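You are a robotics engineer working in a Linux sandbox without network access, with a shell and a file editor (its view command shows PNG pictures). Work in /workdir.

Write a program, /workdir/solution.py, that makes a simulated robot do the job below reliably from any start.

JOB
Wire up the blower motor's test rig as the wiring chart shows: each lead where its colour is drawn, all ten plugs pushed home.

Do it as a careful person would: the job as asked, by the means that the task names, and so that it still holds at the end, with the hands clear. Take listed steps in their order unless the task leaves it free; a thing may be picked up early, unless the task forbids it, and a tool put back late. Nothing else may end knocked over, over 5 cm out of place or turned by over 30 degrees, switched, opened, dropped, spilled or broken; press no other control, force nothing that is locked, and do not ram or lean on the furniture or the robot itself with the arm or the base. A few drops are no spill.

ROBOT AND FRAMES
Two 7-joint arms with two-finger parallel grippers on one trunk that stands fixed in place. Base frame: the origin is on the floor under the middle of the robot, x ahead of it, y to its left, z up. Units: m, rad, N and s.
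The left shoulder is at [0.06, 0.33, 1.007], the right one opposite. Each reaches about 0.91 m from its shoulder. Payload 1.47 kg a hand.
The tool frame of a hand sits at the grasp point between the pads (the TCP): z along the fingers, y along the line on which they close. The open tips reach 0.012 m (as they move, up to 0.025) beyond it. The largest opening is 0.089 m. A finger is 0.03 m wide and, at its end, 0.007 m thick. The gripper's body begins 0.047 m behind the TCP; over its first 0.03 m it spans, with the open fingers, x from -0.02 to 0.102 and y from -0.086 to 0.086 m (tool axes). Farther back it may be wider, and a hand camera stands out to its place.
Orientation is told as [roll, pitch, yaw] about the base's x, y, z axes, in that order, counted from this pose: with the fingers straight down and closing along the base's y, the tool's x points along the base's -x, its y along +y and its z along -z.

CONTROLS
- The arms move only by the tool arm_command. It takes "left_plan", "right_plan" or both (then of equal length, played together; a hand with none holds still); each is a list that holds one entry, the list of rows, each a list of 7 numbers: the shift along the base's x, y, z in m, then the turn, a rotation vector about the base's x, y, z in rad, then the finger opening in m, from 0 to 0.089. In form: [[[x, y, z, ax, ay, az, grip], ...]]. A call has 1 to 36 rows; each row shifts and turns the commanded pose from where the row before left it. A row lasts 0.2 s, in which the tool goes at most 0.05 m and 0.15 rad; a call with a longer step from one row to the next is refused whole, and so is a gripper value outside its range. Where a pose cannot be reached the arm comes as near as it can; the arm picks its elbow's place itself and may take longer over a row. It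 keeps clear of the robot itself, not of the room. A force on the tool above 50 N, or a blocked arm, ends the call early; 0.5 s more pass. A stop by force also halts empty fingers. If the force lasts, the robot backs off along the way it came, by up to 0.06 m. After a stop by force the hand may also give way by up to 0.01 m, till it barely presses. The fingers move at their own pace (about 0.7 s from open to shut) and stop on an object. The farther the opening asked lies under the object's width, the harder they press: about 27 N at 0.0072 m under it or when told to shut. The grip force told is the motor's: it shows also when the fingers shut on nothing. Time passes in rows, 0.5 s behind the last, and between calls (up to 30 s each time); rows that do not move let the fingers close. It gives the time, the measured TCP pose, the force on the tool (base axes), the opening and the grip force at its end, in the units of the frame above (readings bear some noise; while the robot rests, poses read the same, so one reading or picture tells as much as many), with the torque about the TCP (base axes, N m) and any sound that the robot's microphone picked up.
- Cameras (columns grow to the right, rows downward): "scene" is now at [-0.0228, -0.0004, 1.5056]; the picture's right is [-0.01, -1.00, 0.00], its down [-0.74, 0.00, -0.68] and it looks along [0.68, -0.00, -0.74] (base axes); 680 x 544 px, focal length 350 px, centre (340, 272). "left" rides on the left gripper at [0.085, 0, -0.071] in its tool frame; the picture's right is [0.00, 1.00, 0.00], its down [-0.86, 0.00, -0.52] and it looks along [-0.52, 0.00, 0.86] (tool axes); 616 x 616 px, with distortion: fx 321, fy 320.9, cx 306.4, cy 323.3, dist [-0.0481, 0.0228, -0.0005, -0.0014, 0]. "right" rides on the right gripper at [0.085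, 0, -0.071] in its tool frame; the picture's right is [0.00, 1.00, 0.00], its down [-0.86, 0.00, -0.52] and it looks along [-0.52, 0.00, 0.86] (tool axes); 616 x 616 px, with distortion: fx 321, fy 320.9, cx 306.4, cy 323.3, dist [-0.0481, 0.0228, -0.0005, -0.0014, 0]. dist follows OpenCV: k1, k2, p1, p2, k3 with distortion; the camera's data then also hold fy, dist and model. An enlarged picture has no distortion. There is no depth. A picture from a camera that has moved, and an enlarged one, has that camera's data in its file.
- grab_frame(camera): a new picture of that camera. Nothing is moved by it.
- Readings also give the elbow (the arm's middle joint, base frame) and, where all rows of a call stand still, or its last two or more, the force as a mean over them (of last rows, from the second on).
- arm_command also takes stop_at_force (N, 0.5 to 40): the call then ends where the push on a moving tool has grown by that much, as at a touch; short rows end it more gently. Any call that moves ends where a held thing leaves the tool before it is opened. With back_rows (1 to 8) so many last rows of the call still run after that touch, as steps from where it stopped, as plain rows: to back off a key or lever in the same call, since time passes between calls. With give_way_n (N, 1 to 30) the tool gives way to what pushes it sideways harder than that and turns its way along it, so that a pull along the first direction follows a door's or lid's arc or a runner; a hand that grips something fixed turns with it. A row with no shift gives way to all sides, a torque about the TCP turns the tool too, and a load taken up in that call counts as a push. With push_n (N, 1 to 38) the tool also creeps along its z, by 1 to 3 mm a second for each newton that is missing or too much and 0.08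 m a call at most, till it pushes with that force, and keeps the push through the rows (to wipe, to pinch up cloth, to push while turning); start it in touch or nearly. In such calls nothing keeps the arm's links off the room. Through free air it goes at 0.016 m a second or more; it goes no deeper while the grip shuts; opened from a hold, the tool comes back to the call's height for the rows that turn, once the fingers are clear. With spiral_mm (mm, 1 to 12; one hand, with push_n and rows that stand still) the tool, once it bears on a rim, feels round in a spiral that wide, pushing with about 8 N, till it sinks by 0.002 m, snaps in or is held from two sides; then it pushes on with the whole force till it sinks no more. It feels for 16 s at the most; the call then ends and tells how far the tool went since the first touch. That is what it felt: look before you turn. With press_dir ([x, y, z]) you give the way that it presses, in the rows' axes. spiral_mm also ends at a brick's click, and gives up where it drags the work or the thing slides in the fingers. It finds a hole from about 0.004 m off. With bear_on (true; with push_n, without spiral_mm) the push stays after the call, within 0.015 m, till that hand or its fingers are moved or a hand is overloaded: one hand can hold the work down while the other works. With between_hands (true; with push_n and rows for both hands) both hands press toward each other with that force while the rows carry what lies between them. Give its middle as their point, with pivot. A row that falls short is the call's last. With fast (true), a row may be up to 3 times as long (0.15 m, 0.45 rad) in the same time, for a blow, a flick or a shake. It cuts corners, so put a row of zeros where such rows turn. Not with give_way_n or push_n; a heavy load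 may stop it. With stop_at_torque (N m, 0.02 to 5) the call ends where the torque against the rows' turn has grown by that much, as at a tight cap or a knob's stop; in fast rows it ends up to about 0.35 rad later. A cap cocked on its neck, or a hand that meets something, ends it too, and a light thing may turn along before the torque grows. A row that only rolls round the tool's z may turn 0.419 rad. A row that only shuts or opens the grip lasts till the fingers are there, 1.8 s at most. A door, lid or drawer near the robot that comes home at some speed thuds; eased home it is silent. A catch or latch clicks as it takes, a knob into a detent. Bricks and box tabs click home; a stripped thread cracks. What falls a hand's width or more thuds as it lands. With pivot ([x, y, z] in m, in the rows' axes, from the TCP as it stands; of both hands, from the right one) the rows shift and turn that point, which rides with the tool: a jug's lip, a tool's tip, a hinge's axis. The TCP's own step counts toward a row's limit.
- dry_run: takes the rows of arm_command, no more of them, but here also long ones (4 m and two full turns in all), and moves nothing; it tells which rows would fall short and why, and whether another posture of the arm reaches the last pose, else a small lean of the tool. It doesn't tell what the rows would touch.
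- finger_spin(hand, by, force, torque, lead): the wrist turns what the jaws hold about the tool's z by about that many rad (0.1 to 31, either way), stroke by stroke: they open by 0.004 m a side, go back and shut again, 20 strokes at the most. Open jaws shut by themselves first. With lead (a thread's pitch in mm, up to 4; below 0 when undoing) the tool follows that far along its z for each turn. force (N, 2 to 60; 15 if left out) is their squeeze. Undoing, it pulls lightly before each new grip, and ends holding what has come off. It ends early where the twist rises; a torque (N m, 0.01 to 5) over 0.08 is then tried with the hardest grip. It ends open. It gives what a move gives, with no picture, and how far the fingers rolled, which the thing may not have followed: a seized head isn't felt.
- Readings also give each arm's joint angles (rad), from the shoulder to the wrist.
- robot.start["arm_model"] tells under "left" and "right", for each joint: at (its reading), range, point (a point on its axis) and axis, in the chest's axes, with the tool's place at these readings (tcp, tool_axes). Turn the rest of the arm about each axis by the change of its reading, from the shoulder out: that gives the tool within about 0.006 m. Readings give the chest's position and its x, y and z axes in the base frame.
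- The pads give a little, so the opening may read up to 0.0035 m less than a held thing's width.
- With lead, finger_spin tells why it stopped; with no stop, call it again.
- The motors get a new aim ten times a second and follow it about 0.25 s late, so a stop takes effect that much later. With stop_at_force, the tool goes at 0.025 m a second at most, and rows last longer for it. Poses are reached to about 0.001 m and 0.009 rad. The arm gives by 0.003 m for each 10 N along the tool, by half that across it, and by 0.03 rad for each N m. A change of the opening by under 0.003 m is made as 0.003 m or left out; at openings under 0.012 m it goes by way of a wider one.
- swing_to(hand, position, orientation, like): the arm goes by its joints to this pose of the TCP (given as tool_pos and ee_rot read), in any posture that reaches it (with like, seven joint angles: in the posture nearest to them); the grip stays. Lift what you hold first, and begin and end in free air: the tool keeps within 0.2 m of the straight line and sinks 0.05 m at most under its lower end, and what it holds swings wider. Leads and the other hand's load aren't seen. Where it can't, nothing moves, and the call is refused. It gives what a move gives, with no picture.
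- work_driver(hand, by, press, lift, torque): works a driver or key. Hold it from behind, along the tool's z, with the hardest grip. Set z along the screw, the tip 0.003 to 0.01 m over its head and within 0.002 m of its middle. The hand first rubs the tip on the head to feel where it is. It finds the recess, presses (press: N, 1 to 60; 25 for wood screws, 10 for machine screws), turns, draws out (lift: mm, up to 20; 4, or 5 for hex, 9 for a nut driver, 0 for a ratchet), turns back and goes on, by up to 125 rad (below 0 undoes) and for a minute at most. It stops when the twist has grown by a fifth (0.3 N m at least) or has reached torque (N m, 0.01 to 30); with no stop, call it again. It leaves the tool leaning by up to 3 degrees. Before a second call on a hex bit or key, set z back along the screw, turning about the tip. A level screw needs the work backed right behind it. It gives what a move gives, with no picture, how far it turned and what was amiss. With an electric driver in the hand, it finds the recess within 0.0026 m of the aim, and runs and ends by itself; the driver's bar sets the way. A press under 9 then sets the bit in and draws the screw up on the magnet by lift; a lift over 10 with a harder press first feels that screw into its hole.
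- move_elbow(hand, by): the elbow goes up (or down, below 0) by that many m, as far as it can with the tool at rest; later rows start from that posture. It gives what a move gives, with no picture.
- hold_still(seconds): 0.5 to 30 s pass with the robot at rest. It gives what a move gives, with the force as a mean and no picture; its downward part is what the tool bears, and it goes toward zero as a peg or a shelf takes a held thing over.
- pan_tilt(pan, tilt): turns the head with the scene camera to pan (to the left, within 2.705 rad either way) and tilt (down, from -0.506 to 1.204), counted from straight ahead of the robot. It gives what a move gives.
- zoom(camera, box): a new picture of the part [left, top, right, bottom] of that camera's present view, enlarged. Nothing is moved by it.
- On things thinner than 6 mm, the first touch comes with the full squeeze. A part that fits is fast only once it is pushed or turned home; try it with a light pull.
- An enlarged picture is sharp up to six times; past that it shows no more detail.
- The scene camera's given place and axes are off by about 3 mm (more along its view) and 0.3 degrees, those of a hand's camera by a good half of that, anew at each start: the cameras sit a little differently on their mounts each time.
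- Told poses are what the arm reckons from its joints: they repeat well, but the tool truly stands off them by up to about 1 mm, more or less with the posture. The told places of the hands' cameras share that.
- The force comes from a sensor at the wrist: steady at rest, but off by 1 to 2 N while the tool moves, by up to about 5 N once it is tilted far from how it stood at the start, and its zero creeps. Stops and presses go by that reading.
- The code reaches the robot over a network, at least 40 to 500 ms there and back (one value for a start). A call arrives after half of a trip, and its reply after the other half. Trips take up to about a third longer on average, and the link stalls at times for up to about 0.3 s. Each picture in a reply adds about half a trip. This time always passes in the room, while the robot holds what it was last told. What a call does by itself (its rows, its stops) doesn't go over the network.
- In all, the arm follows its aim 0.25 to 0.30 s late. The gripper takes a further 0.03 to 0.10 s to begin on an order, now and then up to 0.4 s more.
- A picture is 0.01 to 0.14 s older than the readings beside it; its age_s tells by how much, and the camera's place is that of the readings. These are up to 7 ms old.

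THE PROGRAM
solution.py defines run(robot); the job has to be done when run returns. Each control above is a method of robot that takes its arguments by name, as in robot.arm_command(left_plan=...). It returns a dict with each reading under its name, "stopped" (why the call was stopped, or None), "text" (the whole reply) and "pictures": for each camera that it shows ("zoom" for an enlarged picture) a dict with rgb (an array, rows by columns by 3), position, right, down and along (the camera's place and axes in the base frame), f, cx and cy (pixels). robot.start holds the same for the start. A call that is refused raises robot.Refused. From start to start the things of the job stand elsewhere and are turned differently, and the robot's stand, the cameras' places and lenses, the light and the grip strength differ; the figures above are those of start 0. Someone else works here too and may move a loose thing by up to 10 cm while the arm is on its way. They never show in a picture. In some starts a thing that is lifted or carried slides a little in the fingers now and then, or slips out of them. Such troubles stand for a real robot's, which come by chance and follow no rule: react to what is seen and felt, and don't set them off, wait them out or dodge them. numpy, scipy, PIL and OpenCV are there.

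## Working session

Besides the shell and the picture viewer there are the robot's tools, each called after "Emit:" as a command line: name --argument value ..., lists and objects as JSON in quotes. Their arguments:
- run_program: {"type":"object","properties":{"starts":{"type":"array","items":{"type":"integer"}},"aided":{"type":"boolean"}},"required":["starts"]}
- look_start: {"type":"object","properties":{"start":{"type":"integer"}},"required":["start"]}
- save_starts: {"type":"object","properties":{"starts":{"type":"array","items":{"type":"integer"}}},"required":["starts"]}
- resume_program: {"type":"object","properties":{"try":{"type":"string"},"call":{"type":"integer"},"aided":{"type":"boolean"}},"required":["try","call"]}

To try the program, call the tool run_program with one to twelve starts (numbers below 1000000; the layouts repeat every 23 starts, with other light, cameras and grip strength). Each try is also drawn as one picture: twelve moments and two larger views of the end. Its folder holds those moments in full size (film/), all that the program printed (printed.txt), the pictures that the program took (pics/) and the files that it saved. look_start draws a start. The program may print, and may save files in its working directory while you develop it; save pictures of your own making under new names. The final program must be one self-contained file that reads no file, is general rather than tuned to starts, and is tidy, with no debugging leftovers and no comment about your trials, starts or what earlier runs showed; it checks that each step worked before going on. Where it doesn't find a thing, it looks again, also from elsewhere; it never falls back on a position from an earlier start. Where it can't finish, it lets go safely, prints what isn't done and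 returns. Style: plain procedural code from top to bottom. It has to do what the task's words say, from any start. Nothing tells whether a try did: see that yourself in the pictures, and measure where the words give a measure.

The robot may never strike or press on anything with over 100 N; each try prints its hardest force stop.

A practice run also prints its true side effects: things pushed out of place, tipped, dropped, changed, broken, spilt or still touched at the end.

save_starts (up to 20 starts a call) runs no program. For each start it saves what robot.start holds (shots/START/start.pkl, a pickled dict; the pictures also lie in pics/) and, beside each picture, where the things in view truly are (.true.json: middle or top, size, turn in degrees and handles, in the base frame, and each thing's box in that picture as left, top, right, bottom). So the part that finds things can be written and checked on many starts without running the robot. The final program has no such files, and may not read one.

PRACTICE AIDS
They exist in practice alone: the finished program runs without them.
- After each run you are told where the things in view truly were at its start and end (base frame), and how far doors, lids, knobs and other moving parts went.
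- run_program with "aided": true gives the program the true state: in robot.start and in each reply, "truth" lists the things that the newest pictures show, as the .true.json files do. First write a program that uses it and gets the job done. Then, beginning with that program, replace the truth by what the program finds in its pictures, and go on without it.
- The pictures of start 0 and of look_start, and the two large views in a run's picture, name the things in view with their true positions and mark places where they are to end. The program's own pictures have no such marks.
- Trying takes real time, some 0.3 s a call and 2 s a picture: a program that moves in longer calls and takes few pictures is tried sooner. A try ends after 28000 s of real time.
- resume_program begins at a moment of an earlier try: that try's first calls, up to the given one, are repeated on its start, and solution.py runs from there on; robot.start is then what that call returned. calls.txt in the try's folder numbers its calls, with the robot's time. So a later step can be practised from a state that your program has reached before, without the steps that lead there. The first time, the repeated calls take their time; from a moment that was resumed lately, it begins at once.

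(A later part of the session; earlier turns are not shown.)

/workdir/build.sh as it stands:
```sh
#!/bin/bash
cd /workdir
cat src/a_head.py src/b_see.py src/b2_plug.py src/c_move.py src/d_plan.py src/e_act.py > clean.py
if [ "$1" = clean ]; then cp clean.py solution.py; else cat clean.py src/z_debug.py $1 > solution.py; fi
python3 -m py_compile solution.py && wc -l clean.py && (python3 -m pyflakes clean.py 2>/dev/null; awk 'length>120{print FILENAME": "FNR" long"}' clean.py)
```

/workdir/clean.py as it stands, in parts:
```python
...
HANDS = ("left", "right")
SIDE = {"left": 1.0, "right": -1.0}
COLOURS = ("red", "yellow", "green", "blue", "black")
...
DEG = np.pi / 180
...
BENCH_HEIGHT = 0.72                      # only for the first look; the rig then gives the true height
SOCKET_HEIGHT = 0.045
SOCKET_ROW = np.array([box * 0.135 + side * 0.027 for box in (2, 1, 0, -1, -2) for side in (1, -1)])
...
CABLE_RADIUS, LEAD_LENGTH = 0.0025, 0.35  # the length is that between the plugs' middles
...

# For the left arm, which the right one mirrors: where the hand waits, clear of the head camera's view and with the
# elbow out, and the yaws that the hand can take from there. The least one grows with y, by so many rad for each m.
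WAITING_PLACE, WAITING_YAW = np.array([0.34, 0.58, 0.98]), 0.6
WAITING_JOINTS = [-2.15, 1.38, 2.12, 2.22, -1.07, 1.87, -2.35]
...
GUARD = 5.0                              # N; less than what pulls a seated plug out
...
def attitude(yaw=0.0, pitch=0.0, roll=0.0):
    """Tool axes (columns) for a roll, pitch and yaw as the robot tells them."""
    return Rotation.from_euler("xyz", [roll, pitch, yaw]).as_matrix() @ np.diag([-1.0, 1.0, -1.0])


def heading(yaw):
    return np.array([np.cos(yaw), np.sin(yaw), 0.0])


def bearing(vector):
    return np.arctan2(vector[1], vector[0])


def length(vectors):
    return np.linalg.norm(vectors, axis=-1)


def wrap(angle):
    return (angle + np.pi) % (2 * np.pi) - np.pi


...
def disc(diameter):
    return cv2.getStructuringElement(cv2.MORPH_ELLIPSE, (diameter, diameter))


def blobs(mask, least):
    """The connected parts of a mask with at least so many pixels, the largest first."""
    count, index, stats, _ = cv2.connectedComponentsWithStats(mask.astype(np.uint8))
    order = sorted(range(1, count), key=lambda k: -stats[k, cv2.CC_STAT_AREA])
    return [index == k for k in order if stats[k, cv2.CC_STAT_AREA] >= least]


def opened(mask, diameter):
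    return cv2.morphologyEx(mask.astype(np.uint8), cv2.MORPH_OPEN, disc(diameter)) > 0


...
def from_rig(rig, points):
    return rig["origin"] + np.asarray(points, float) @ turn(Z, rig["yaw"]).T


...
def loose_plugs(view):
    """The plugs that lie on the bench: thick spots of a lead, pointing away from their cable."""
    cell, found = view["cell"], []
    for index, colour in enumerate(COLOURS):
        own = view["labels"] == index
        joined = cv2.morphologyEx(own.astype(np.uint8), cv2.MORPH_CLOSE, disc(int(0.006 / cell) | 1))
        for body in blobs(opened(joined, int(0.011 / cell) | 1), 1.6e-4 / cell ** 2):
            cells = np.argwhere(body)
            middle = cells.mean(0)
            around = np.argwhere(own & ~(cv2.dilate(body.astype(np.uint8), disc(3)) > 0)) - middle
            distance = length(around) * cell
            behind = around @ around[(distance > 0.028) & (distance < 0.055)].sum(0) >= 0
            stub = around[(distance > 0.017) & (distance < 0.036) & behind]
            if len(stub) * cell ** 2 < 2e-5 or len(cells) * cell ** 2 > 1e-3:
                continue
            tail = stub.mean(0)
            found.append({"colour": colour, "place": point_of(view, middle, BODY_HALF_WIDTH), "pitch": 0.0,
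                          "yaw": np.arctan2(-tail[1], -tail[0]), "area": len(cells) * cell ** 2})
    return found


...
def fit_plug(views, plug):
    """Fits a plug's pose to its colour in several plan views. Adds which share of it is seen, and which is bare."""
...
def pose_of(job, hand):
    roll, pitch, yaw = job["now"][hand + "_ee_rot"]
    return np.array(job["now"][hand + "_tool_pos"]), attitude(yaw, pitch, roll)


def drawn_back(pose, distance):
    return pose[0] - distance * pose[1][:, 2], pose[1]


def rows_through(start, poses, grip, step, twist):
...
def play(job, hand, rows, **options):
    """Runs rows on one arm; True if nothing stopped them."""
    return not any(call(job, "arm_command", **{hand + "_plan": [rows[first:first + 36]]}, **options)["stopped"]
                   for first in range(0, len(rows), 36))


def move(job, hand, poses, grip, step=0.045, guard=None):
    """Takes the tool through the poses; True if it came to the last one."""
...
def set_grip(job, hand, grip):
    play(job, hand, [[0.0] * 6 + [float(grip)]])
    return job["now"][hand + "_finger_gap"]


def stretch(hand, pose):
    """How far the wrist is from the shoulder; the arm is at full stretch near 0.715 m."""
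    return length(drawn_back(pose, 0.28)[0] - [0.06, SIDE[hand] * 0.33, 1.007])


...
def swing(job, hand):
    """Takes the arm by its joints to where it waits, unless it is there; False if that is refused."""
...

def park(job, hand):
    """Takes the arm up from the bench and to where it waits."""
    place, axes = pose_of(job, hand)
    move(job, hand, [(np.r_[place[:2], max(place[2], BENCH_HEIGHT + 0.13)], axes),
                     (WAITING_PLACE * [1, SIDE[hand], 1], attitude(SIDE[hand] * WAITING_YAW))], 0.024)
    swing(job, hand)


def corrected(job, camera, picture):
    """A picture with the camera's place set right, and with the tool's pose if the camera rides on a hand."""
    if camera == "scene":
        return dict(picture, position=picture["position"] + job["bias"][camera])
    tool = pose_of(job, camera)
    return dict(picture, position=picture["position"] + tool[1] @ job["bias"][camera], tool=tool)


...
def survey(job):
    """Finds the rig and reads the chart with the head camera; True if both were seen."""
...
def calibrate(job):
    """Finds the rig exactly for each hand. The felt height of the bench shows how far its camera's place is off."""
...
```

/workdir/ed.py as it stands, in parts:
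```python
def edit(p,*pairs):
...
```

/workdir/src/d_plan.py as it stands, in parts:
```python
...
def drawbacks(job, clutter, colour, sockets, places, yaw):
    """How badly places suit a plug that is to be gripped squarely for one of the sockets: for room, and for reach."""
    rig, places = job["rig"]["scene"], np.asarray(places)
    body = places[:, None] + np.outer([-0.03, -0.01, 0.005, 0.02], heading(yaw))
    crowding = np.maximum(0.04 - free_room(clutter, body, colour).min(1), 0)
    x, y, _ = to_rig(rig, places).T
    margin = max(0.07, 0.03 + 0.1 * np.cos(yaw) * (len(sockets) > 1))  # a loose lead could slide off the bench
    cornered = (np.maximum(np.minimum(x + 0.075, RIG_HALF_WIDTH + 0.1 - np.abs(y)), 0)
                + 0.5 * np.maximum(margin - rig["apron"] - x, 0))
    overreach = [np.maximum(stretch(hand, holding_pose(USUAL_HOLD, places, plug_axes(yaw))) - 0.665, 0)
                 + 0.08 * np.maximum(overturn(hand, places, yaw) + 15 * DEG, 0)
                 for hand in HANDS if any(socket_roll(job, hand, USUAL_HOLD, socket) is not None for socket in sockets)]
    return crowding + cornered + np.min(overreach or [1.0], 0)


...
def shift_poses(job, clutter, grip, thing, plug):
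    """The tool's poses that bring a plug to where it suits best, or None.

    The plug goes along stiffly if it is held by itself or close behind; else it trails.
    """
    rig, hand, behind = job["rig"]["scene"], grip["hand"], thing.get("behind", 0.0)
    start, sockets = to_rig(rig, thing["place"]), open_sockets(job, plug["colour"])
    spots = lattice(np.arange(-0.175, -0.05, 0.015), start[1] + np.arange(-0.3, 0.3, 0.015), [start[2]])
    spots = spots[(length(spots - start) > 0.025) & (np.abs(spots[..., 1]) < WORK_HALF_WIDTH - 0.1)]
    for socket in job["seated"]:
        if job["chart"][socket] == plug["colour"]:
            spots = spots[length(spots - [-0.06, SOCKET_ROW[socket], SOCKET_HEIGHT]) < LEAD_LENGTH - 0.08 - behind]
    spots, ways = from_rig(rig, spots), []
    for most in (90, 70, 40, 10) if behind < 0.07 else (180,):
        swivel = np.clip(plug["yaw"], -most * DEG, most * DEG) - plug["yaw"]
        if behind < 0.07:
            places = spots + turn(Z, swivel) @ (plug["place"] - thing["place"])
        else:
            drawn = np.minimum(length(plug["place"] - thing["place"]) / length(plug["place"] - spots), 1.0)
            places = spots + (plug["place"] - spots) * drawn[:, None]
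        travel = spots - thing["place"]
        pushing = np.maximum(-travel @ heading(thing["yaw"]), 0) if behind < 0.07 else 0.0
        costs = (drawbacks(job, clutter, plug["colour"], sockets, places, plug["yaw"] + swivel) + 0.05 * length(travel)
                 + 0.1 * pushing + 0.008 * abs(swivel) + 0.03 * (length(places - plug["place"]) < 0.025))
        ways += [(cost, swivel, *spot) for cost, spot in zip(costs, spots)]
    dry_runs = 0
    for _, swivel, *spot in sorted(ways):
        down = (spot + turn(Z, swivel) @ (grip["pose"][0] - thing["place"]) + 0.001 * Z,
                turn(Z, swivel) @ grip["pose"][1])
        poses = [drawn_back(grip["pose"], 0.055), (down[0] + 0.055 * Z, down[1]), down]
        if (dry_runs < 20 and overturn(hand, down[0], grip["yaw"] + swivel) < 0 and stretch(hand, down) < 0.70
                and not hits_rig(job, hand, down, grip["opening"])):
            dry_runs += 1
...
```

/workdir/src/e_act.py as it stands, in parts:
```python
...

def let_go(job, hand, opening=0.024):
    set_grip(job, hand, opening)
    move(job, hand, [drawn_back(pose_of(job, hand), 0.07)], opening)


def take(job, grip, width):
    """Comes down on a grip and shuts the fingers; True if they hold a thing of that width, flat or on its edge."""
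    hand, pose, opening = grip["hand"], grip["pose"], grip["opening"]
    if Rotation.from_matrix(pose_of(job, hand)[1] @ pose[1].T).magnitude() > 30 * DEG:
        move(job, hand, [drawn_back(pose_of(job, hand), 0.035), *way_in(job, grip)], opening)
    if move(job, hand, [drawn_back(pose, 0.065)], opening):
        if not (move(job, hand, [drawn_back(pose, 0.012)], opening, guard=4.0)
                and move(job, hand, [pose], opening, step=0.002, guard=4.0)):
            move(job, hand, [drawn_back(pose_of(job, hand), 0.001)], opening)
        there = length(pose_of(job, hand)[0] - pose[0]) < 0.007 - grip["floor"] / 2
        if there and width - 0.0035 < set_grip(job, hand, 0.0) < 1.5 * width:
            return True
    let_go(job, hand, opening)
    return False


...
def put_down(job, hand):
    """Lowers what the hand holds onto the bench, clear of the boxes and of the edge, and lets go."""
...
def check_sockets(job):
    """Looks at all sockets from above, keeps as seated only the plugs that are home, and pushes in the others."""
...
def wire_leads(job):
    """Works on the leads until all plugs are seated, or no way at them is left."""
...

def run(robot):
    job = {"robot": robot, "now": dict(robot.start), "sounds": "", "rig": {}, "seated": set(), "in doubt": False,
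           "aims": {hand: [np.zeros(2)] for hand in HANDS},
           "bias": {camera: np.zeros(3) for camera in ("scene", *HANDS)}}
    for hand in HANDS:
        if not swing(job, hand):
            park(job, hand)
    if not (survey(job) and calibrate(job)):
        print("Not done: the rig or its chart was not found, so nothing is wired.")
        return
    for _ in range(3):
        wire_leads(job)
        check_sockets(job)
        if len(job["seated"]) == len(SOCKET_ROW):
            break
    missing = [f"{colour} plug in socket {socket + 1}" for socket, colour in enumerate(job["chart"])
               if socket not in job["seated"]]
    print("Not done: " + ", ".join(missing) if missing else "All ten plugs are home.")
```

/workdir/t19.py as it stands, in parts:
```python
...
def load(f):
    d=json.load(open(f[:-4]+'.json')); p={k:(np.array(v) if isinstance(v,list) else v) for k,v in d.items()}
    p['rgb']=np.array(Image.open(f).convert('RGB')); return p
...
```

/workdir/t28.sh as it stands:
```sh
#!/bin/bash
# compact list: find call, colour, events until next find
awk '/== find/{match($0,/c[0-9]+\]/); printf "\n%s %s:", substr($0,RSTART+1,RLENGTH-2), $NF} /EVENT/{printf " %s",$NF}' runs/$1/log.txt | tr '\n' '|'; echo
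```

View /workdir/v/a.png

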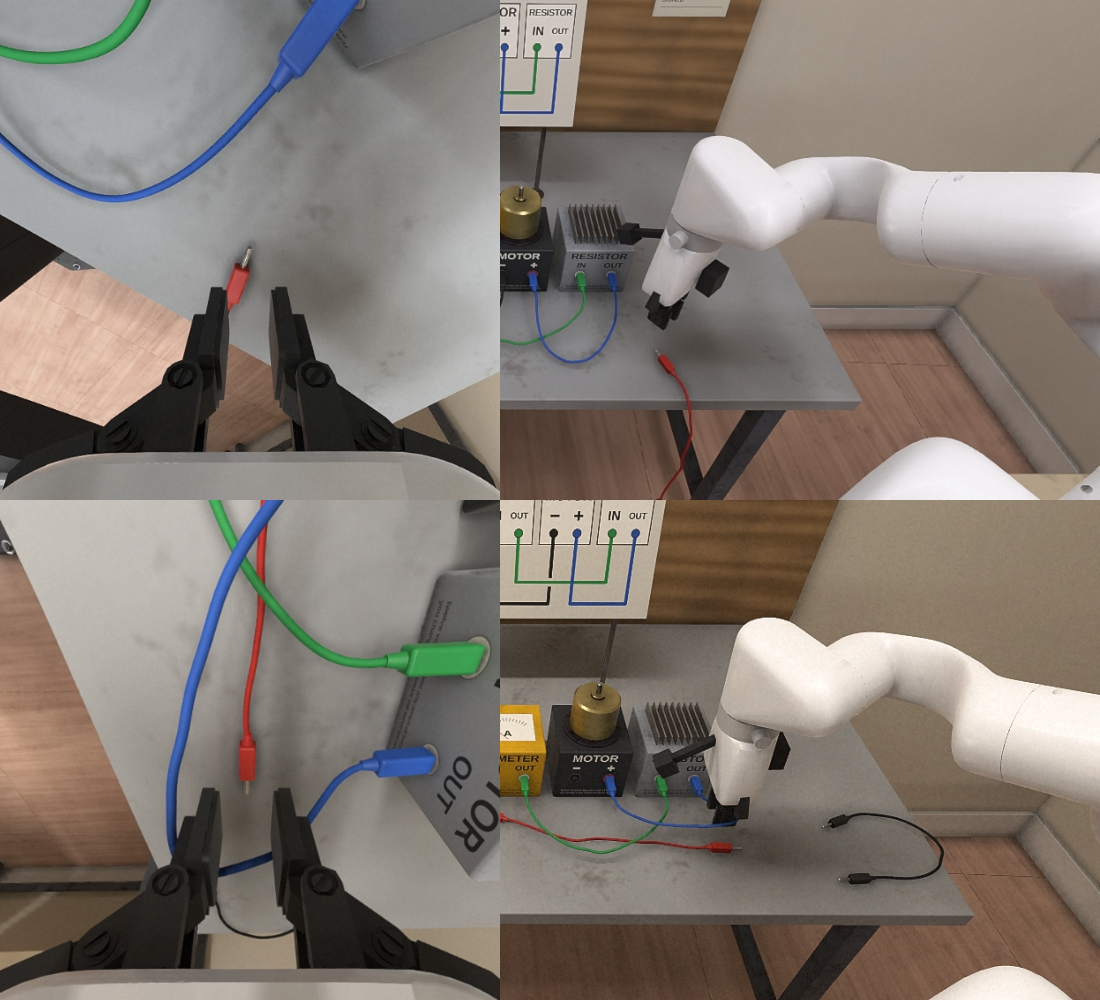

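```bash
cd /workdir; head -20 t19.py; cat t26.py; for r in runs/01[89]_* runs/022_*; do echo -n "${r#runs/}: "; grep EVENT $r/log.txt | awk '{print $NF}' | grep -vE '^[a-z]{3}[0-9][LR]$|check10' | tr '\n' ' '; echo; done
```

```text
# head views of a run, laid flat: python3 t19.py run:i,j,k run2:...   (indices into the list of bench views)
exec(open('clean.py').read())
import pickle,glob,sys,json,os
from PIL import Image
def load(f):
    d=json.load(open(f[:-4]+'.json')); p={k:(np.array(v) if isinstance(v,list) else v) for k,v in d.items()}
    p['rgb']=np.array(Image.open(f).convert('RGB')); return p
def head_pairs(run):
    fs=sorted(glob.glob(run+'/pics/*zoom.png'),key=lambda f:int(os.path.basename(f).split('_')[0]))
    fs=[f for f in fs if json.load(open(f[:-4]+'.json'))['position'][2]>1.3]
    n=lambda f:int(os.path.basename(f).split('_')[0]); out=[]; i=0
    while i<len(fs)-1:
        if n(fs[i+1])==n(fs[i])+1: out.append((fs[i],fs[i+1])); i+=2
        else: i+=1
    return out
def flat(pair,cell=0.0015):
    pts=lattice(np.arange(0.76,0.46,-cell),np.arange(0.62,-0.58,-cell),[0.72])
    (a,sa),(b,sb)=(resample(load(f),pts) for f in pair)
    return np.where(sa[...,None],a,b).astype(np.uint8)[...,::-1].copy()
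if __name__=='__main__':
# approach on saved head views
import t19; from t27 import *
import time
np.set_printoptions(precision=0,suppress=True,linewidth=200)
t19.reachable=lambda job,hand,poses: max(stretch(hand,p) for p in poses)<0.72
t19.pose_of=lambda job,hand: (WAITING_PLACE*[1,SIDE[hand],1],attitude(SIDE[hand]*0.6))
def g2s(g): return g and f"rpy{Rotation.from_matrix(g['pose'][1] @ np.diag([-1., 1, -1])).as_euler('xyz')/DEG} roll{g.get('roll',0)/DEG:.0f}"
for f in sorted(glob.glob(sys.argv[1])):
    job=pickle.load(open(f,'rb')); view=job['view']; rig=job['rig']['scene']
    colours=[c for c in COLOURS if open_sockets(job,c)]
    t=time.time(); clutter=bench_cloud(view,rig,[c for c in COLOURS if c not in colours]); w=approach(job,view,clutter,colours,{c:[] for c in COLOURS})
    s=f"{f[5:-4]} "+' '.join(c[:3]+'<'+o[:3] for c in colours for o in colours if o!=c and crossings(view,o,c))
    if w:
        p=w['plug']; g=w['goal']; s+=f" | {w['hand'][0]} {p['colour']} {p['place'][:2]*1e3}{p['yaw']/DEG:.0f} rank {w['rank'][2]*1e3:.0f} {g2s(w['grip'])}"
        if g: s+=f" > {g['socket']} {g['landing'] is not None and from_rig(rig,[*g['landing'],0])[:2]*1e3}"
        else:
            ps=shift_poses(job,clutter,w['grip'],w['thing'],p); s+=f" SHIFT {w['thing'].get('behind',0)*1e3:.0f}->{ps and ps[-1][0][:2]*1e3}"
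    else: s+=' NOWAY'
    print(s,f'{time.time()-t:.1f}s')
018_start0: missed missed missed 
018_start22: missed blu7LFAIL 
018_start4: missed missed missed missed missed missed shift red2RFAIL NOWAY check8 NOWAY check8 NOWAY check8 
018_start5: 
019_start12: look look look cable4 
019_start13: shift 
019_start14: 
019_start16: 
019_start18: yel1LFAIL missed 
019_start19: missed bla3LFAIL missed missed shift shift 
019_start20: look missed look shift 
019_start4: look look shift shift shift shift notake shiftFAIL cable4 shift shift shift shift shift shift check8 shift shift shift shift shift shift shift shift shift shift shift shift shift shift check8 shift shift notake shiftFAIL cable4 shift shift shift shift shift shift shift shift notake shiftFAIL cable4 check8 
022_start47: look shift 
022_start48: yel1RFAIL 
022_start49: 
022_start50: look look look cable6 
022_start52: shift 
022_start53: stuck shift missed 
022_start54: look cable4FAIL shift shift shift 
022_start55: 
022_start56: look look shift 
022_start57: look stuck red2RFAIL red2LFAIL red2LFAIL red2RFAIL look red2RFAIL look look lost look look cable9FAIL look look look missed missed missed push2 check9 look look look cable9 shiftFAIL look look look NOWAY check9 look look look NOWAY check9 
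022_start61: 
022_start63: 
```

```bash
cd /workdir; cat > t36.py <<'E'
# reversed-start check of refine_plug on saved views
import sys, glob, pickle, re
from multiprocessing import Pool
from clean import *
def one(f):
    d=pickle.load(open(f,'rb')); views=d['views']; out=[]
    T=[t for t in (d['job']['now'].get('truth') or []) if t['name'].endswith(' plug')]
    near=[p for p in loose_plugs(views[-1]) if length(p['place']-d['middle'])<0.02]
    for p in near[:1]:
        t=min([t for t in T if t['name'].startswith(p['colour'])],key=lambda t:length(np.array(t['centre'])-p['place']),default=None)
        if t is None: continue
        ty=bearing(np.array(t['centre'])-fit_plug(views,p)['place'])
        a=fit_plug(views,p); b=fit_plug(views,dict(a,yaw=a['yaw']+np.pi,pitch=-a['pitch']))
        out.append((f,p['colour'],round(wrap(a['yaw']-ty)/DEG),round(a['seen']-a['bare'],3),round(b['seen']-b['bare'],3)))
    return out
if __name__=='__main__':
    fs=sorted(sum((glob.glob(g+'/views_*.pkl') for g in sys.argv[1:]),[]))
    R=sum(Pool(8).map(one,fs),[])
    print(len(R))
    for c in COLOURS:
        d=np.array([r[3]-r[4] for r in R if r[1]==c and abs(r[2])<90]); print(c,len(d),np.percentile(d,[0,2,10,50,90]).round(3))
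    for r in R:
        if abs(r[2])>=90 or r[3]-r[4]<0.02: print(r)
E
nproc; time python3 t36.py 'runs/02[23]_*' 'runs/019_*'
```

```text
2
373
red 130 [-0.024  0.032  0.055  0.095  0.157]
yellow 62 [0.036 0.05  0.059 0.072 0.093]
green 58 [0.064 0.074 0.084 0.098 0.114]
blue 62 [0.037 0.062 0.072 0.091 0.11 ]
black 60 [-0.695 -0.085  0.018  0.071  0.099]
('runs/019_start20/views_0391.pkl', 'red', 3, np.float64(0.85), np.float64(0.874))
('runs/022_start53/views_0139.pkl', 'black', 1, np.float64(0.993), np.float64(0.975))
('runs/022_start57/views_0388.pkl', 'black', 12, np.float64(0.996), np.float64(0.981))
('runs/023_start55/views_0979.pkl', 'black', -71, np.float64(-0.695), np.float64(0.0))
('runs/023_start67/views_0631.pkl', 'black', 169, np.float64(0.981), np.float64(0.992))
('runs/023_start67/views_0742.pkl', 'black', -6, np.float64(0.207), np.float64(0.306))
('runs/023_start67/views_0807.pkl', 'black', -4, np.float64(0.283), np.float64(0.302))
('runs/023_start67/views_0851.pkl', 'black', -3, np.float64(0.267), np.float64(0.287))
('runs/023_start69/views_0657.pkl', 'black', 18, np.float64(1.0), np.float64(0.983))
real	0m53.557s
user	1m44.680s
sys	0m0.944s
```

```bash
cd /workdir; cp -r src src_v023; cp clean.py old_clean.py; cat ed.py; python3 - <<'E'
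from ed import edit
edit('b_see.py',
('''        for body in blobs(opened(joined, int(0.011 / cell) | 1), 1.6e-4 / cell ** 2):
            cells = np.argwhere(body)
            middle = cells.mean(0)
            around = np.argwhere(own & ~(cv2.dilate(body.astype(np.uint8), disc(3)) > 0)) - middle
''','''        bodies = blobs(opened(joined, int(0.011 / cell) | 1), 1.6e-4 / cell ** 2)
        cable = np.argwhere(own & (cv2.dilate(np.uint8(sum(bodies, np.zeros_like(own))), disc(3)) == 0))
        for body in bodies:
            cells = np.argwhere(body)
            middle = cells.mean(0)
            around = cable - middle
'''))
edit('a_head.py',
('''WAITING_PLACE, WAITING_YAW =''','''SHOULDER = np.array([0.06, 0.33, 1.007])
WAITING_PLACE, WAITING_YAW ='''),
('''# For the left arm, which the right one mirrors: where the hand waits, clear of the head camera's view and with the
# elbow out, and the yaws that the hand can take from there. The least one grows with y, by so many rad for each m.
''','''# For the left arm, which the right one mirrors: its shoulder; where the hand waits, clear of the head camera's view and
# with the elbow out; and the yaws that it can take from there. The least one grows with y, by so many rad for each m.
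'''))
edit('c_move.py',
('''[0.06, SIDE[hand] * 0.33, 1.007])''','''SHOULDER * [1, SIDE[hand], 1])'''),
(('def park(job, hand):','def corrected('),'''def risen(hand, pose):
    """A pose over this one that is higher than a wired lead reaches, and a little nearer to the shoulder."""
    place, axes = pose
    inward = heading(bearing(SHOULDER * [1, SIDE[hand], 1] - place))
    return np.r_[place[:2], max(place[2], BENCH_HEIGHT + 0.24)] + 0.07 * inward, axes


def park(job, hand):
    """Takes the arm up from the bench and to where it waits."""
    waiting = (WAITING_PLACE * [1, SIDE[hand], 1], attitude(SIDE[hand] * WAITING_YAW))
    move(job, hand, [risen(hand, pose_of(job, hand)), waiting], 0.024)
    swing(job, hand)


'''))
edit('e_act.py',
(('def let_go(job','def take('),'''def let_go(job, hand, opening=0.024):
    """Opens the fingers and feels the way up. A lead that hangs on them is given slack, so that it drops off."""
    set_grip(job, hand, opening)
    back = drawn_back(pose_of(job, hand), 0.07)
    poses = [back, risen(hand, back)]
    for side in (1, -1, 2, -2):
        if play(job, hand, rows_through(pose_of(job, hand), poses, opening, 0.045, 0.13), stop_at_force=GUARD):
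            return
        poses, opening = poses[-1:], 0.0
        move(job, hand, [(back[0] + 0.04 * side * Y, back[1])], opening, guard=GUARD)


'''))
edit('d_plan.py',
('''    margin = max(0.07, 0.03 + 0.1 * np.cos(yaw) * (len(sockets) > 1))  # a loose lead could slide off the bench
''',''),
('''np.maximum(margin - rig["apron"] - x, 0))''','''np.maximum(0.07 - rig["apron"] - x, 0))'''),
(('''    for socket in job["seated"]:
        if job["chart"][socket] == plug["colour"]:
            spots = spots[''','''        if behind < 0.07:
            places'''),'''    for socket in job["seated"]:
        if job["chart"][socket] == plug["colour"]:
            anchor = [-0.06, SOCKET_ROW[socket], SOCKET_HEIGHT]
            slack = LEAD_LENGTH - 0.08 - behind if "area" in plug else length(start - anchor)
            spots = spots[length(spots - anchor) < slack]
    inset, spots, ways = spots[:, 0] + rig["apron"], from_rig(rig, spots), []
    for yaw in np.copysign([90, 70, 40, 10], plug["yaw"]) * DEG if behind < 0.07 else [plug["yaw"]]:
        swivel = yaw - plug["yaw"]
'''),
('''        costs = (drawbacks(job, clutter, plug["colour"], sockets, places, plug["yaw"] + swivel) + 0.05 * length(travel)
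                 + 0.1 * pushing + 0.008 * abs(swivel) + 0.03 * (length(places - plug["place"]) < 0.025))
''','''        overhang = np.maximum(0.03 + LEAD_LENGTH * np.cos(yaw) - inset, 0) * (len(sockets) > 1)  # of a loose lead
        costs = (drawbacks(job, clutter, plug["colour"], sockets, places, yaw) + 0.05 * length(travel) + 0.1 * pushing
                 + 0.5 * overhang + 0.008 * abs(swivel) + 0.03 * (length(places - plug["place"]) < 0.025))
'''))
E
./build.sh; cat > t37.py <<'E'
import sys, glob, pickle
import clean as new, old_clean as old
import numpy as np
n=0
for f in sorted(sum((glob.glob(g+'/job_*.pkl')+glob.glob(g+'/views_*.pkl') for g in sys.argv[1:]),[])):
    d=pickle.load(open(f,'rb'))
    for v in d.get('views') or [d['view']]:
        A,B=old.loose_plugs(v),new.loose_plugs(v); n+=len(A)
        for a in A:
            b=[b for b in B if b['colour']==a['colour'] and np.allclose(a['place'],b['place'])]
            if not b or abs(new.wrap(b[0]['yaw']-a['yaw']))>0.2: print(f[5:],a['colour'],(a['place'][:2]*1e3).round(),round(a['yaw']*57.3),b and round(b[0]['yaw']*57.3))
print(n)
E
time python3 t37.py 'runs/02[23]_*'
```

```text
def edit(p,*pairs):
    p='/workdir/src/'+p; s=open(p).read()
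    for a,b in pairs:
        if isinstance(a,tuple):
            i=s.index(a[0]); j=s.index(a[1],i) if a[1] else len(s); s=s[:i]+b+s[j:]
        else:
            assert s.count(a)==1,(p,a,s.count(a)); s=s.replace(a,b)
    open(p,'w').write(s)
1298 clean.py
022_start47/views_0124.pkl red [476. -40.] 88 -87
022_start47/views_0124.pkl red [475. -25.] -90 []
022_start47/views_0124.pkl red [475.   0.] 89 []
022_start47/views_0284.pkl red [476. -13.] 89 -85
022_start49/views_0203.pkl red [478. 243.] -89 []
022_start49/views_0203.pkl red [478. 269.] 90 []
022_start50/views_0162.pkl red [476. -70.] -89 90
022_start53/views_0179.pkl red [475. 459.] -93 91
022_start53/views_0179.pkl red [477. 479.] 89 -89
022_start53/views_0179.pkl red [478. 449.] 93 []
022_start53/views_0179.pkl red [478. 413.] -89 100
022_start53/views_0221.pkl red [473. 425.] 91 -98
022_start53/views_0340.pkl red [474. 472.] 89 []
022_start53/views_0340.pkl red [474. 438.] -91 89
022_start53/views_0340.pkl red [474. 497.] 90 []
022_start54/views_0083.pkl red [474. 380.] -91 91
022_start54/views_0083.pkl red [475. 358.] 92 -92
022_start54/views_0083.pkl red [475. 321.] -91 92
022_start54/views_0083.pkl red [476. 325.] -91 []
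022_start54/views_0083.pkl red [476. 407.] -89 []
022_start54/views_0083.pkl red [475. 434.] 92 []
022_start54/views_0119.pkl red [475. 527.] 90 -89
022_start57/views_0042.pkl red [472. 324.] -107 91
022_start57/views_0042.pkl red [471. 356.] 94 []
022_start57/views_0042.pkl red [472. 388.] 90 -95
022_start57/views_0042.pkl red [474. 347.] 95 []
022_start57/views_0042.pkl red [474. 320.] -92 94
022_start57/views_0042.pkl red [475. 370.] 89 -89
022_start57/views_0208.pkl yellow [468. 122.] -91 []
022_start57/views_0208.pkl yellow [468. 144.] 89 []
022_start57/views_0208.pkl yellow [468.  53.] -90 90
022_start57/views_0388.pkl yellow [469.  -3.] -90 93
022_start57/views_0488.pkl red [474. 371.] -89 92
022_start57/views_0488.pkl red [473. 398.] 92 []
022_start57/views_0829.pkl black [477. 173.] -93 88
022_start57/views_0829.pkl black [478. 209.] 90 []
022_start57/views_0883.pkl black [478. 173.] -93 86
022_start57/views_0883.pkl black [478. 208.] 90 []
022_start63/views_0122.pkl red [476. 394.] -90 86
023_start54/views_0129.pkl red [475. 526.] -91 87
023_start54/views_0129.pkl red [475. 554.] 89 []
023_start54/views_0129.pkl red [476. 501.] -87 []
023_start54/views_0171.pkl red [473. 101.] -88 []
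023_start54/views_0251.pkl red [475. 442.] -90 92
023_start54/views_0251.pkl red [475. 540.] 93 []
023_start54/views_0251.pkl red [476. 515.] 82 []
023_start54/views_0251.pkl red [474. 470.] 91 []
023_start54/views_0713.pkl red [472. 379.] 96 -92
023_start54/views_0713.pkl red [475. 350.] -88 []
023_start54/views_0733.pkl red [475. 373.] 93 []
023_start54/views_0733.pkl red [475. 331.] -91 []
023_start55/views_0299.pkl yellow [ 476. -414.] -95 []
023_start55/views_0299.pkl yellow [ 476. -379.] 92 []
023_start57/views_0042.pkl red [470. 356.] 96 []
023_start57/views_0042.pkl red [472. 389.] 90 -95
023_start57/views_0042.pkl red [474. 345.] 95 -104
023_start57/views_0042.pkl red [475. 319.] -92 []
023_start57/views_0180.pkl yellow [468. 144.] 90 -90
023_start67/job_0412.pkl black [ 717. -450.] 71 139
023_start67/job_0614.pkl black [ 562. -484.] 178 37
023_start67/job_0624.pkl black [ 562. -484.] 176 37
023_start67/views_0429.pkl black [ 473. -642.] -94 []
023_start67/views_0631.pkl black [ 567. -484.] -177 40
023_start67/views_0631.pkl black [ 605. -486.] -1 72
023_start67/views_0631.pkl black [ 605. -487.] -3 71
023_start67/views_0631.pkl black [ 568. -483.] 176 38
023_start67/views_0631.pkl black [ 569. -483.] 178 -164
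023_start67/views_0631.pkl black [ 605. -487.] -5 72
023_start67/views_0742.pkl red [ 474. -275.] -91 90
023_start67/views_0742.pkl red [ 474. -237.] 89 -85
023_start67/views_0742.pkl black [ 602. -194.] 147 176
023_start67/views_0742.pkl black [ 616. -217.] -69 -123
023_start67/views_0742.pkl black [ 616. -187.] -158 -170
023_start67/views_0752.pkl red [ 475. -280.] 92 []
023_start67/views_0752.pkl black [ 604. -194.] 144 170
023_start67/views_0752.pkl black [ 617. -219.] -71 -125
023_start67/views_0807.pkl black [ 602. -194.] 147 175
023_start67/views_0807.pkl black [ 616. -217.] -70 -123
023_start67/views_0817.pkl black [ 604. -194.] 141 163
023_start67/views_0817.pkl black [ 616. -220.] -76 -135
023_start67/views_0851.pkl red [ 474. -299.] -89 []
023_start67/views_0851.pkl black [ 602. -194.] 147 174
023_start67/views_0851.pkl black [ 616. -217.] -70 -122
023_start67/views_0861.pkl black [ 604. -194.] 140 162
023_start67/views_0861.pkl black [ 615. -219.] -75 -137
023_start69/views_0091.pkl red [474.  64.] 91 -91
023_start69/views_0091.pkl red [474.   3.] -92 []
023_start69/views_0091.pkl red [474.  33.] -143 []
023_start69/views_0139.pkl red [474.  86.] 92 -92
023_start69/views_0139.pkl red [473.  27.] -92 91
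023_start69/views_0139.pkl red [474.  59.] -88 93
023_start69/views_0149.pkl red [474. 335.] -89 []
023_start69/views_0149.pkl red [478. 430.] 89 []
023_start69/views_0149.pkl red [478. 311.] -88 89
023_start69/views_0191.pkl red [472. 333.] 87 -89
023_start69/views_0191.pkl red [472. 262.] 89 []
023_start69/views_0191.pkl red [473. 168.] -90 90
023_start69/views_0191.pkl red [472. 295.] -89 []
023_start69/views_0191.pkl red [473. 173.] -90 91
023_start69/views_0282.pkl black [478.  63.] 93 -94
023_start69/views_0451.pkl red [474.  40.] -93 -152
2798
real	1m13.065s
user	1m12.802s
sys	0m4.626s
```

```bash
cd /workdir; cat > src/x_free.py <<'E'


def _run(robot):
    job = _pk.load(open('/workdir/runs/023_start67/job_0390.pkl', 'rb')); job.update(robot=robot, now=dict(robot.start))
    _J['job'] = job
    move(job, 'right', [drawn_back(pose_of(job, 'right'), -0.04)], 0.02)
    let_go(job, 'right', 0.02)
    print(job['now']['right_tool_pos'], job['now']['right_contact_force'])
    park(job, 'right')
    print(open('log.txt').read())
E
./build.sh src/x_free.py
```

```text
1298 clean.py
```

Emit:
resume_program --try "023_start67" --call 408 --aided true

```text
start 67: the program ran to its end; ended at 777 s after 4 calls; force stops 0; side effects: none; picture: runs/026_start67/film.png
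truly, at the start (base frame, m): green test lead middle [0.633, 0.037, 0.723]; green plug middle [0.641, 0.221, 0.726], turned -3.0 degrees; green plug middle [0.623, -0.146, 0.726], turned 175.0 degrees; red test lead middle [0.636, -0.198, 0.723]; red plug middle [0.656, -0.015, 0.726], turned -6.0 degrees; red plug middle [0.612, -0.38, 0.726], turned 173.0 degrees; blue test lead middle [0.566, 0.199, 0.724]; blue plug middle [0.565, 0.383, 0.726], turned 1.0 degrees; blue plug middle [0.57, 0.016, 0.726], turned -176.0 degrees; black test lead middle [0.562, -0.313, 0.723]; black plug middle [0.563, -0.129, 0.726], turned 0.0 degrees; black plug middle [0.561, -0.496, 0.726], turned 180.0 degrees; yellow test lead middle [0.571, 0.102, 0.723]; yellow plug middle [0.549, 0.284, 0.726], turned 7.0 degrees; yellow plug middle [0.594, -0.08, 0.726], turned -173.0 degrees
truly, at the end (base frame, m): green test lead middle [0.599, -0.225, 0.751]; green plug middle [0.683, -0.117, 0.765], turned -90.0 degrees; green plug middle [0.683, -0.333, 0.765], turned -90.0 degrees; red test lead middle [0.608, -0.238, 0.723]; red plug middle [0.649, -0.06, 0.726], turned -17.0 degrees; red plug middle [0.587, -0.42, 0.726], turned 176.0 degrees; blue test lead middle [0.588, -0.332, 0.757]; blue plug middle [0.683, -0.387, 0.765], turned -90.0 degrees; blue plug middle [0.683, -0.252, 0.765], turned -90.0 degrees; black test lead middle [0.594, -0.696, 0.723]; black plug middle [0.534, -0.589, 0.726], turned 4.0 degrees; black plug middle [0.635, -0.604, 0.726], turned 21.0 degrees; yellow test lead middle [0.6, 0.05, 0.751]; yellow plug middle [0.683, -0.063, 0.765], turned -90.0 degrees; yellow plug middle [0.682, 0.153, 0.765], turned -90.0 degrees
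[0.5203, -0.3787, 0.9591] [0.2, -0.2, -0.5]

 11s
```

```bash
cd /workdir; python3 - <<'E'
from ed import edit
edit('e_act.py',
(('def let_go(job','def take('),'''def let_go(job, hand, opening=0.024):
    """Opens the fingers and feels the way up. A lead that hangs on them is given slack, so that it drops off."""
    set_grip(job, hand, opening)
    low, back = (drawn_back(pose_of(job, hand), distance) for distance in (0.03, 0.07))
    poses = [back, risen(hand, back)]
    for side in (0, 1, -1, 0):
        if play(job, hand, rows_through(pose_of(job, hand), poses, opening, 0.045, 0.13), stop_at_force=GUARD):
            return
        move(job, hand, [(low[0] + 0.04 * side * Y, low[1])], opening, guard=GUARD)
'''+'\n\n'))
E
cat > src/x_free.py <<'E'


def _run(robot):
    job = _pk.load(open('/workdir/runs/023_start67/job_0390.pkl', 'rb')); job.update(robot=robot, now=dict(robot.start))
    _J['job'] = job
    global pose_of
    real, n = pose_of, [0]
    def fake(job, hand):
        n[0] += 1
        return drawn_back(real(job, hand), -0.07) if n[0] <= 2 else real(job, hand)
    pose_of = fake
    let_go(job, 'right', 0.02)
    print(job['now']['right_tool_pos'], job['now']['right_contact_force'])
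    park(job, 'right')
    print(open('log.txt').read())
E
./build.sh src/x_free.py
```

```text
1297 clean.py
```

Emit:
resume_program --try "023_start67" --call 408

```text
start 67: the program ran to its end; ended at 783 s after 5 calls; force stops 0; side effects: none; picture: runs/027_start67/film.png
truly, at the start (base frame, m): green test lead middle [0.633, 0.037, 0.723]; green plug middle [0.641, 0.221, 0.726], turned -3.0 degrees; green plug middle [0.623, -0.146, 0.726], turned 175.0 degrees; red test lead middle [0.636, -0.198, 0.723]; red plug middle [0.656, -0.015, 0.726], turned -6.0 degrees; red plug middle [0.612, -0.38, 0.726], turned 173.0 degrees; blue test lead middle [0.566, 0.199, 0.724]; blue plug middle [0.565, 0.383, 0.726], turned 1.0 degrees; blue plug middle [0.57, 0.016, 0.726], turned -176.0 degrees; black test lead middle [0.562, -0.313, 0.723]; black plug middle [0.563, -0.129, 0.726], turned 0.0 degrees; black plug middle [0.561, -0.496, 0.726], turned 180.0 degrees; yellow test lead middle [0.571, 0.102, 0.723]; yellow plug middle [0.549, 0.284, 0.726], turned 7.0 degrees; yellow plug middle [0.594, -0.08, 0.726], turned -173.0 degrees
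truly, at the end (base frame, m): green test lead middle [0.599, -0.225, 0.752]; green plug middle [0.683, -0.117, 0.765], turned -90.0 degrees; green plug middle [0.683, -0.333, 0.765], turned -90.0 degrees; red test lead middle [0.608, -0.238, 0.723]; red plug middle [0.649, -0.06, 0.726], turned -17.0 degrees; red plug middle [0.587, -0.42, 0.726], turned 176.0 degrees; blue test lead middle [0.588, -0.336, 0.759]; blue plug middle [0.683, -0.387, 0.765], turned -90.0 degrees; blue plug middle [0.683, -0.252, 0.765], turned -90.0 degrees; black test lead middle [0.594, -0.696, 0.723]; black plug middle [0.534, -0.589, 0.726], turned 4.0 degrees; black plug middle [0.635, -0.604, 0.726], turned 21.0 degrees; yellow test lead middle [0.6, 0.05, 0.751]; yellow plug middle [0.683, -0.063, 0.765], turned -90.0 degrees; yellow plug middle [0.682, 0.153, 0.765], turned -90.0 degrees
[0.5208, -0.3814, 0.9597] [0.2, -0.2, -0.6]
[ 769.1 c2]    ! arm_command row 2 (right hand): the force on the tool changed by None (array([ 586.9, -387.4,  826.7]), [1.5, 0.7, -2.0], 0.0181)

 24s
```

```bash
cd /workdir; for p in "023_start57 blu7LFAIL" "023_start69 bla6RFAIL" "022_start48 yel1RFAIL"; do set -- $p; echo "=== $1"; ./t28.sh $1; n=$(grep -n "EVENT $2" runs/$1/log.txt | tail -1 | cut -d: -f1); s=$(head -$n runs/$1/log.txt | grep -n '\] approach' | tail -1 | cut -d: -f1); sed -n "${s},${n}p" runs/$1/log.txt | cut -c1-230 | head -40; done
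```

```text
=== 023_start57
|35 x: yel1L|77 x: missed yel4L|128 x: red2R|173 x: red0L|211 x: DROP6/7 gre8RFAIL check4|261 x: gre8R|302 x: gre5L|344 x: blu7LFAIL check6|401 x: blu7R|442 x: blu9R|481 x: bla6R|524 x: DROP2/3 bla3LFAIL check9|570 x: bla3L check10
[ 685.5 c345] approach left blue [570.8 445.9 726.3] yaw 86 pitch 0 ERR [-1.6 -1.6  0.3] -0 0  behind 0 rank (2, 0) 394 (7, array([ 675. , -272.8]), 7)
[ 694.4 c351] refined blue [570.5 445.7 726.4] yaw 86 pitch 0 seen 1.00 bare 0.00 ERR [-1.9 -1.8  0.4] -0 0
[ 694.4 c352] seating_grip left blue 7 left [569.7 434.8 748.6] rpy [  0.  -10.   85.9] op 20 fl 1 off [-6.9 23.8] roll -5 dry 0
[ 702.5 c356] take True gap 0.0119
[ 704.1 c358] hold [-7.  -0.  24.7] pitch 0.1 -> [-7.6  1.8 24.9] pitch -0.1  true off [-9.2  0.  25.2] pitch 0
[ 776.9 c366] hold [-7.  -0.  24.7] pitch -10.0 -> [-7.2  1.9 26.2] pitch 5.7  true off [-9.2 -0.3 27.5] pitch 8
[ 785.8 c370] hold [-7.  -0.  24.7] pitch -24.7 -> [-7.3  1.7 26.3] pitch -9.7  true off [-9.5 -0.4 28.3] pitch -8
[ 795.6 c373]    ! arm_command row 2 (left hand): the force on the tool changed by  None (array([588.5, -99.9, 755.5]), [0.4, 0.4, 0.1], 0.0119)
[ 795.6 c373]    move short left at [588.5 -99.9 755.5] aim [588.8 -99.8 751.4] [0.105, 1.405, 1.241, 1.019, -1.122, 1.358, -2.107]
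[ 798.0 c375] EVENT blu7LFAIL
=== 023_start69
|35 x: DROP6/7 blu7RFAIL check0|84 x: DROP3/7 red0LFAIL check0|132 x: look|142 x: yel4L|184 x: yel1L|221 x: DROP1/7 gre5LFAIL check2|265 x: look|275 x: shift|295 x: red2L|337 x: red0L|374 x: DROP1/7 blu7RFAIL check4|418 x: look|436 x: look|454 x: shift|482 x: blu7R|523 x: blu9R|560 x: DROP3/7 bla3LFAIL check6|608 x: bla3L|650 x: missed bla6RFAIL check7|711 x: bla6R|750 x: shift|770 x: gre5L|812 x: gre8R check10
[1042.9 c651] approach right black [544.8 -83.9 726.5] yaw -49 pitch 0 ERR [-5.2 14.5  0.5] -132 0  behind 0 rank (1, 0) 250 (6, False, 0)
[1050.3 c657] refined black [546.9 -80.5 727. ] yaw -49 pitch 0 seen 1.00 bare 0.00 ERR [-3.1 18.   1. ] -132 0
[1050.3 c658] seating_grip right black 6 right [539.7 -72.3 749.2] rpy [ -0.  -10.  -48.7] op 20 fl 1 off [-6.9 23.8] roll 0 dry 0
[1057.9 c662] take True gap 0.0119
[1059.3 c664] hold [-6.8 -0.  23.8] pitch -0.2 -> [-9.   0.1 25.3] pitch 0.9  true off [-24.1  -2.7  27.8] pitch 0
[1064.9 c668] hold [-6.8 -0.  23.8] pitch -11.5 -> [-9.2  0.1 25.6] pitch -10.6  true off [-16.7   8.5  24.4] pitch -11
[1072.9 c672]       f [-2.   0.4 -0.5] F [-0.4  0.2 -0.8] T [-0.05, -0.07, -0.03] true d5.9 p9 y89 off[-15.5  -8.6  27.5]
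[1074.3 c673]       f [ 0.4  0.5 -0.4] F [-0.7 -0.1 -1. ] T [0.0, -0.11, -0.02] true d7.9 p9 y89 off[-15.   -8.8  28.5]
[1075.5 c674]       f [ 1.2  1.  -0.7] F [-5.4 -1.1  0.1] T [-0.07, -0.05, -0.07] true d8.7 p9 y88 off[-15.   -9.2  28.3]
[1076.7 c675]       f [ 1.2  1.  -0.8] F [-10.   -1.7   1.5] T [-0.09, -0.01, -0.11] true d8.7 p9 y88 off[-15.   -9.2  28.2]
[1078.0 c676]       f [ 1.3  1.4 -1.5] F [-16.   -3.3   2.4] T [-0.09, 0.08, -0.16] true d8.6 p8 y87 off[-14.9  -8.6  27.6]
[1078.0 c676] feed missed
[1078.0 c676] EVENT missed
[1079.0 c677]    move short right at [646.5 -98.3 790. ] aim [640.2 -96.7 788.9] [-0.483, 1.239, 1.309, 1.597, -1.381, 1.232, -2.075]
[1085.3 c681] hold [-6.8 -0.  23.8] pitch -11.3 -> [-7.5  0.1 25.2] pitch -2.2  true off [-13.5   7.2  26. ] pitch -1
[1096.4 c686] EVENT bla6RFAIL
=== 022_start48
|35 x: red2R|77 x: red0L|114 x: yel1RFAIL|148 x: yel1L|189 x: yel4L|226 x: gre5L|268 x: gre8R|305 x: bla6R|347 x: bla3L|385 x: blu7L|429 x: blu9R check10
[ 248.0 c115] approach right yellow [552.6  35.3 726. ] yaw -100 pitch 0 ERR [-0.6  2.1  0. ] 5 0  behind 0 rank (2, 0) 376 (1, array([615.1,  22.4]), 12)
[ 259.5 c121] refined yellow [550.   32.9 726. ] yaw -105 pitch 0 seen 1.00 bare 0.00 ERR [-3.2 -0.4  0. ] -0 0
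[ 259.5 c122] seating_grip right yellow 1 right [552.9  43.4 748.2] rpy [   0.  -10. -105.] op 20 fl 1 off [-6.9 23.8] roll 35 dry 0
[ 268.6 c126] take True gap 0.0122
[ 270.2 c128] hold [-6.4 -0.  23.4] pitch -0.0 -> [-5.4 -1.9 23.1] pitch -0.1  true off [-5.1  0.6 23.2] pitch 0
[ 316.9 c136] hold [-6.4 -0.  23.4] pitch -9.9 -> [-7.  -2.4 24.3] pitch -6.3  true off [-6.1  0.6 24.3] pitch -7
[ 325.9 c140] hold [-6.4 -0.  23.4] pitch -13.5 -> [-8.1 -1.9 26.3] pitch -8.2  true off [-6.   1.5 24.4] pitch -11
[ 338.4 c145] EVENT yel1RFAIL
```

```bash
cd /workdir; python3 - <<'E'
from ed import edit
edit('e_act.py',
(('def run(robot):',None),'''def wire_rig(job):
    """Clears the head camera's view, gets to know the rig, then wires and checks it until all plugs are home."""
    for hand in HANDS:
        if not swing(job, hand):
            park(job, hand)
    if survey(job) and calibrate(job):
        for _ in range(3):
            wire_leads(job)
            check_sockets(job)
            if len(job["seated"]) == len(SOCKET_ROW):
                return


def run(robot):
    job = {"robot": robot, "now": dict(robot.start), "sounds": "", "rig": {}, "chart": None, "seated": set(),
           "in doubt": False, "aims": {hand: [np.zeros(2)] for hand in HANDS},
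           "bias": {camera: np.zeros(3) for camera in ("scene", *HANDS)}}
    try:
        wire_rig(job)
    except robot.Refused as refusal:
        print(f"Stopped, as the robot refused a call: {refusal}")
        for hand in HANDS:
            if job["now"][hand + "_finger_force"] > GUARD:
                put_down(job, hand)
            park(job, hand)
    if job["chart"] is None:
        print("Not done: the rig or its chart was not found, so nothing is wired.")
        return
    missing = [f"{colour} plug in socket {socket + 1}" for socket, colour in enumerate(job["chart"])
               if socket not in job["seated"]]
    print("Not done: " + ", ".join(missing) if missing else "All ten plugs are home.")
'''))
E
./build.sh; cp -r src src_v028
```

```text
1310 clean.py
```

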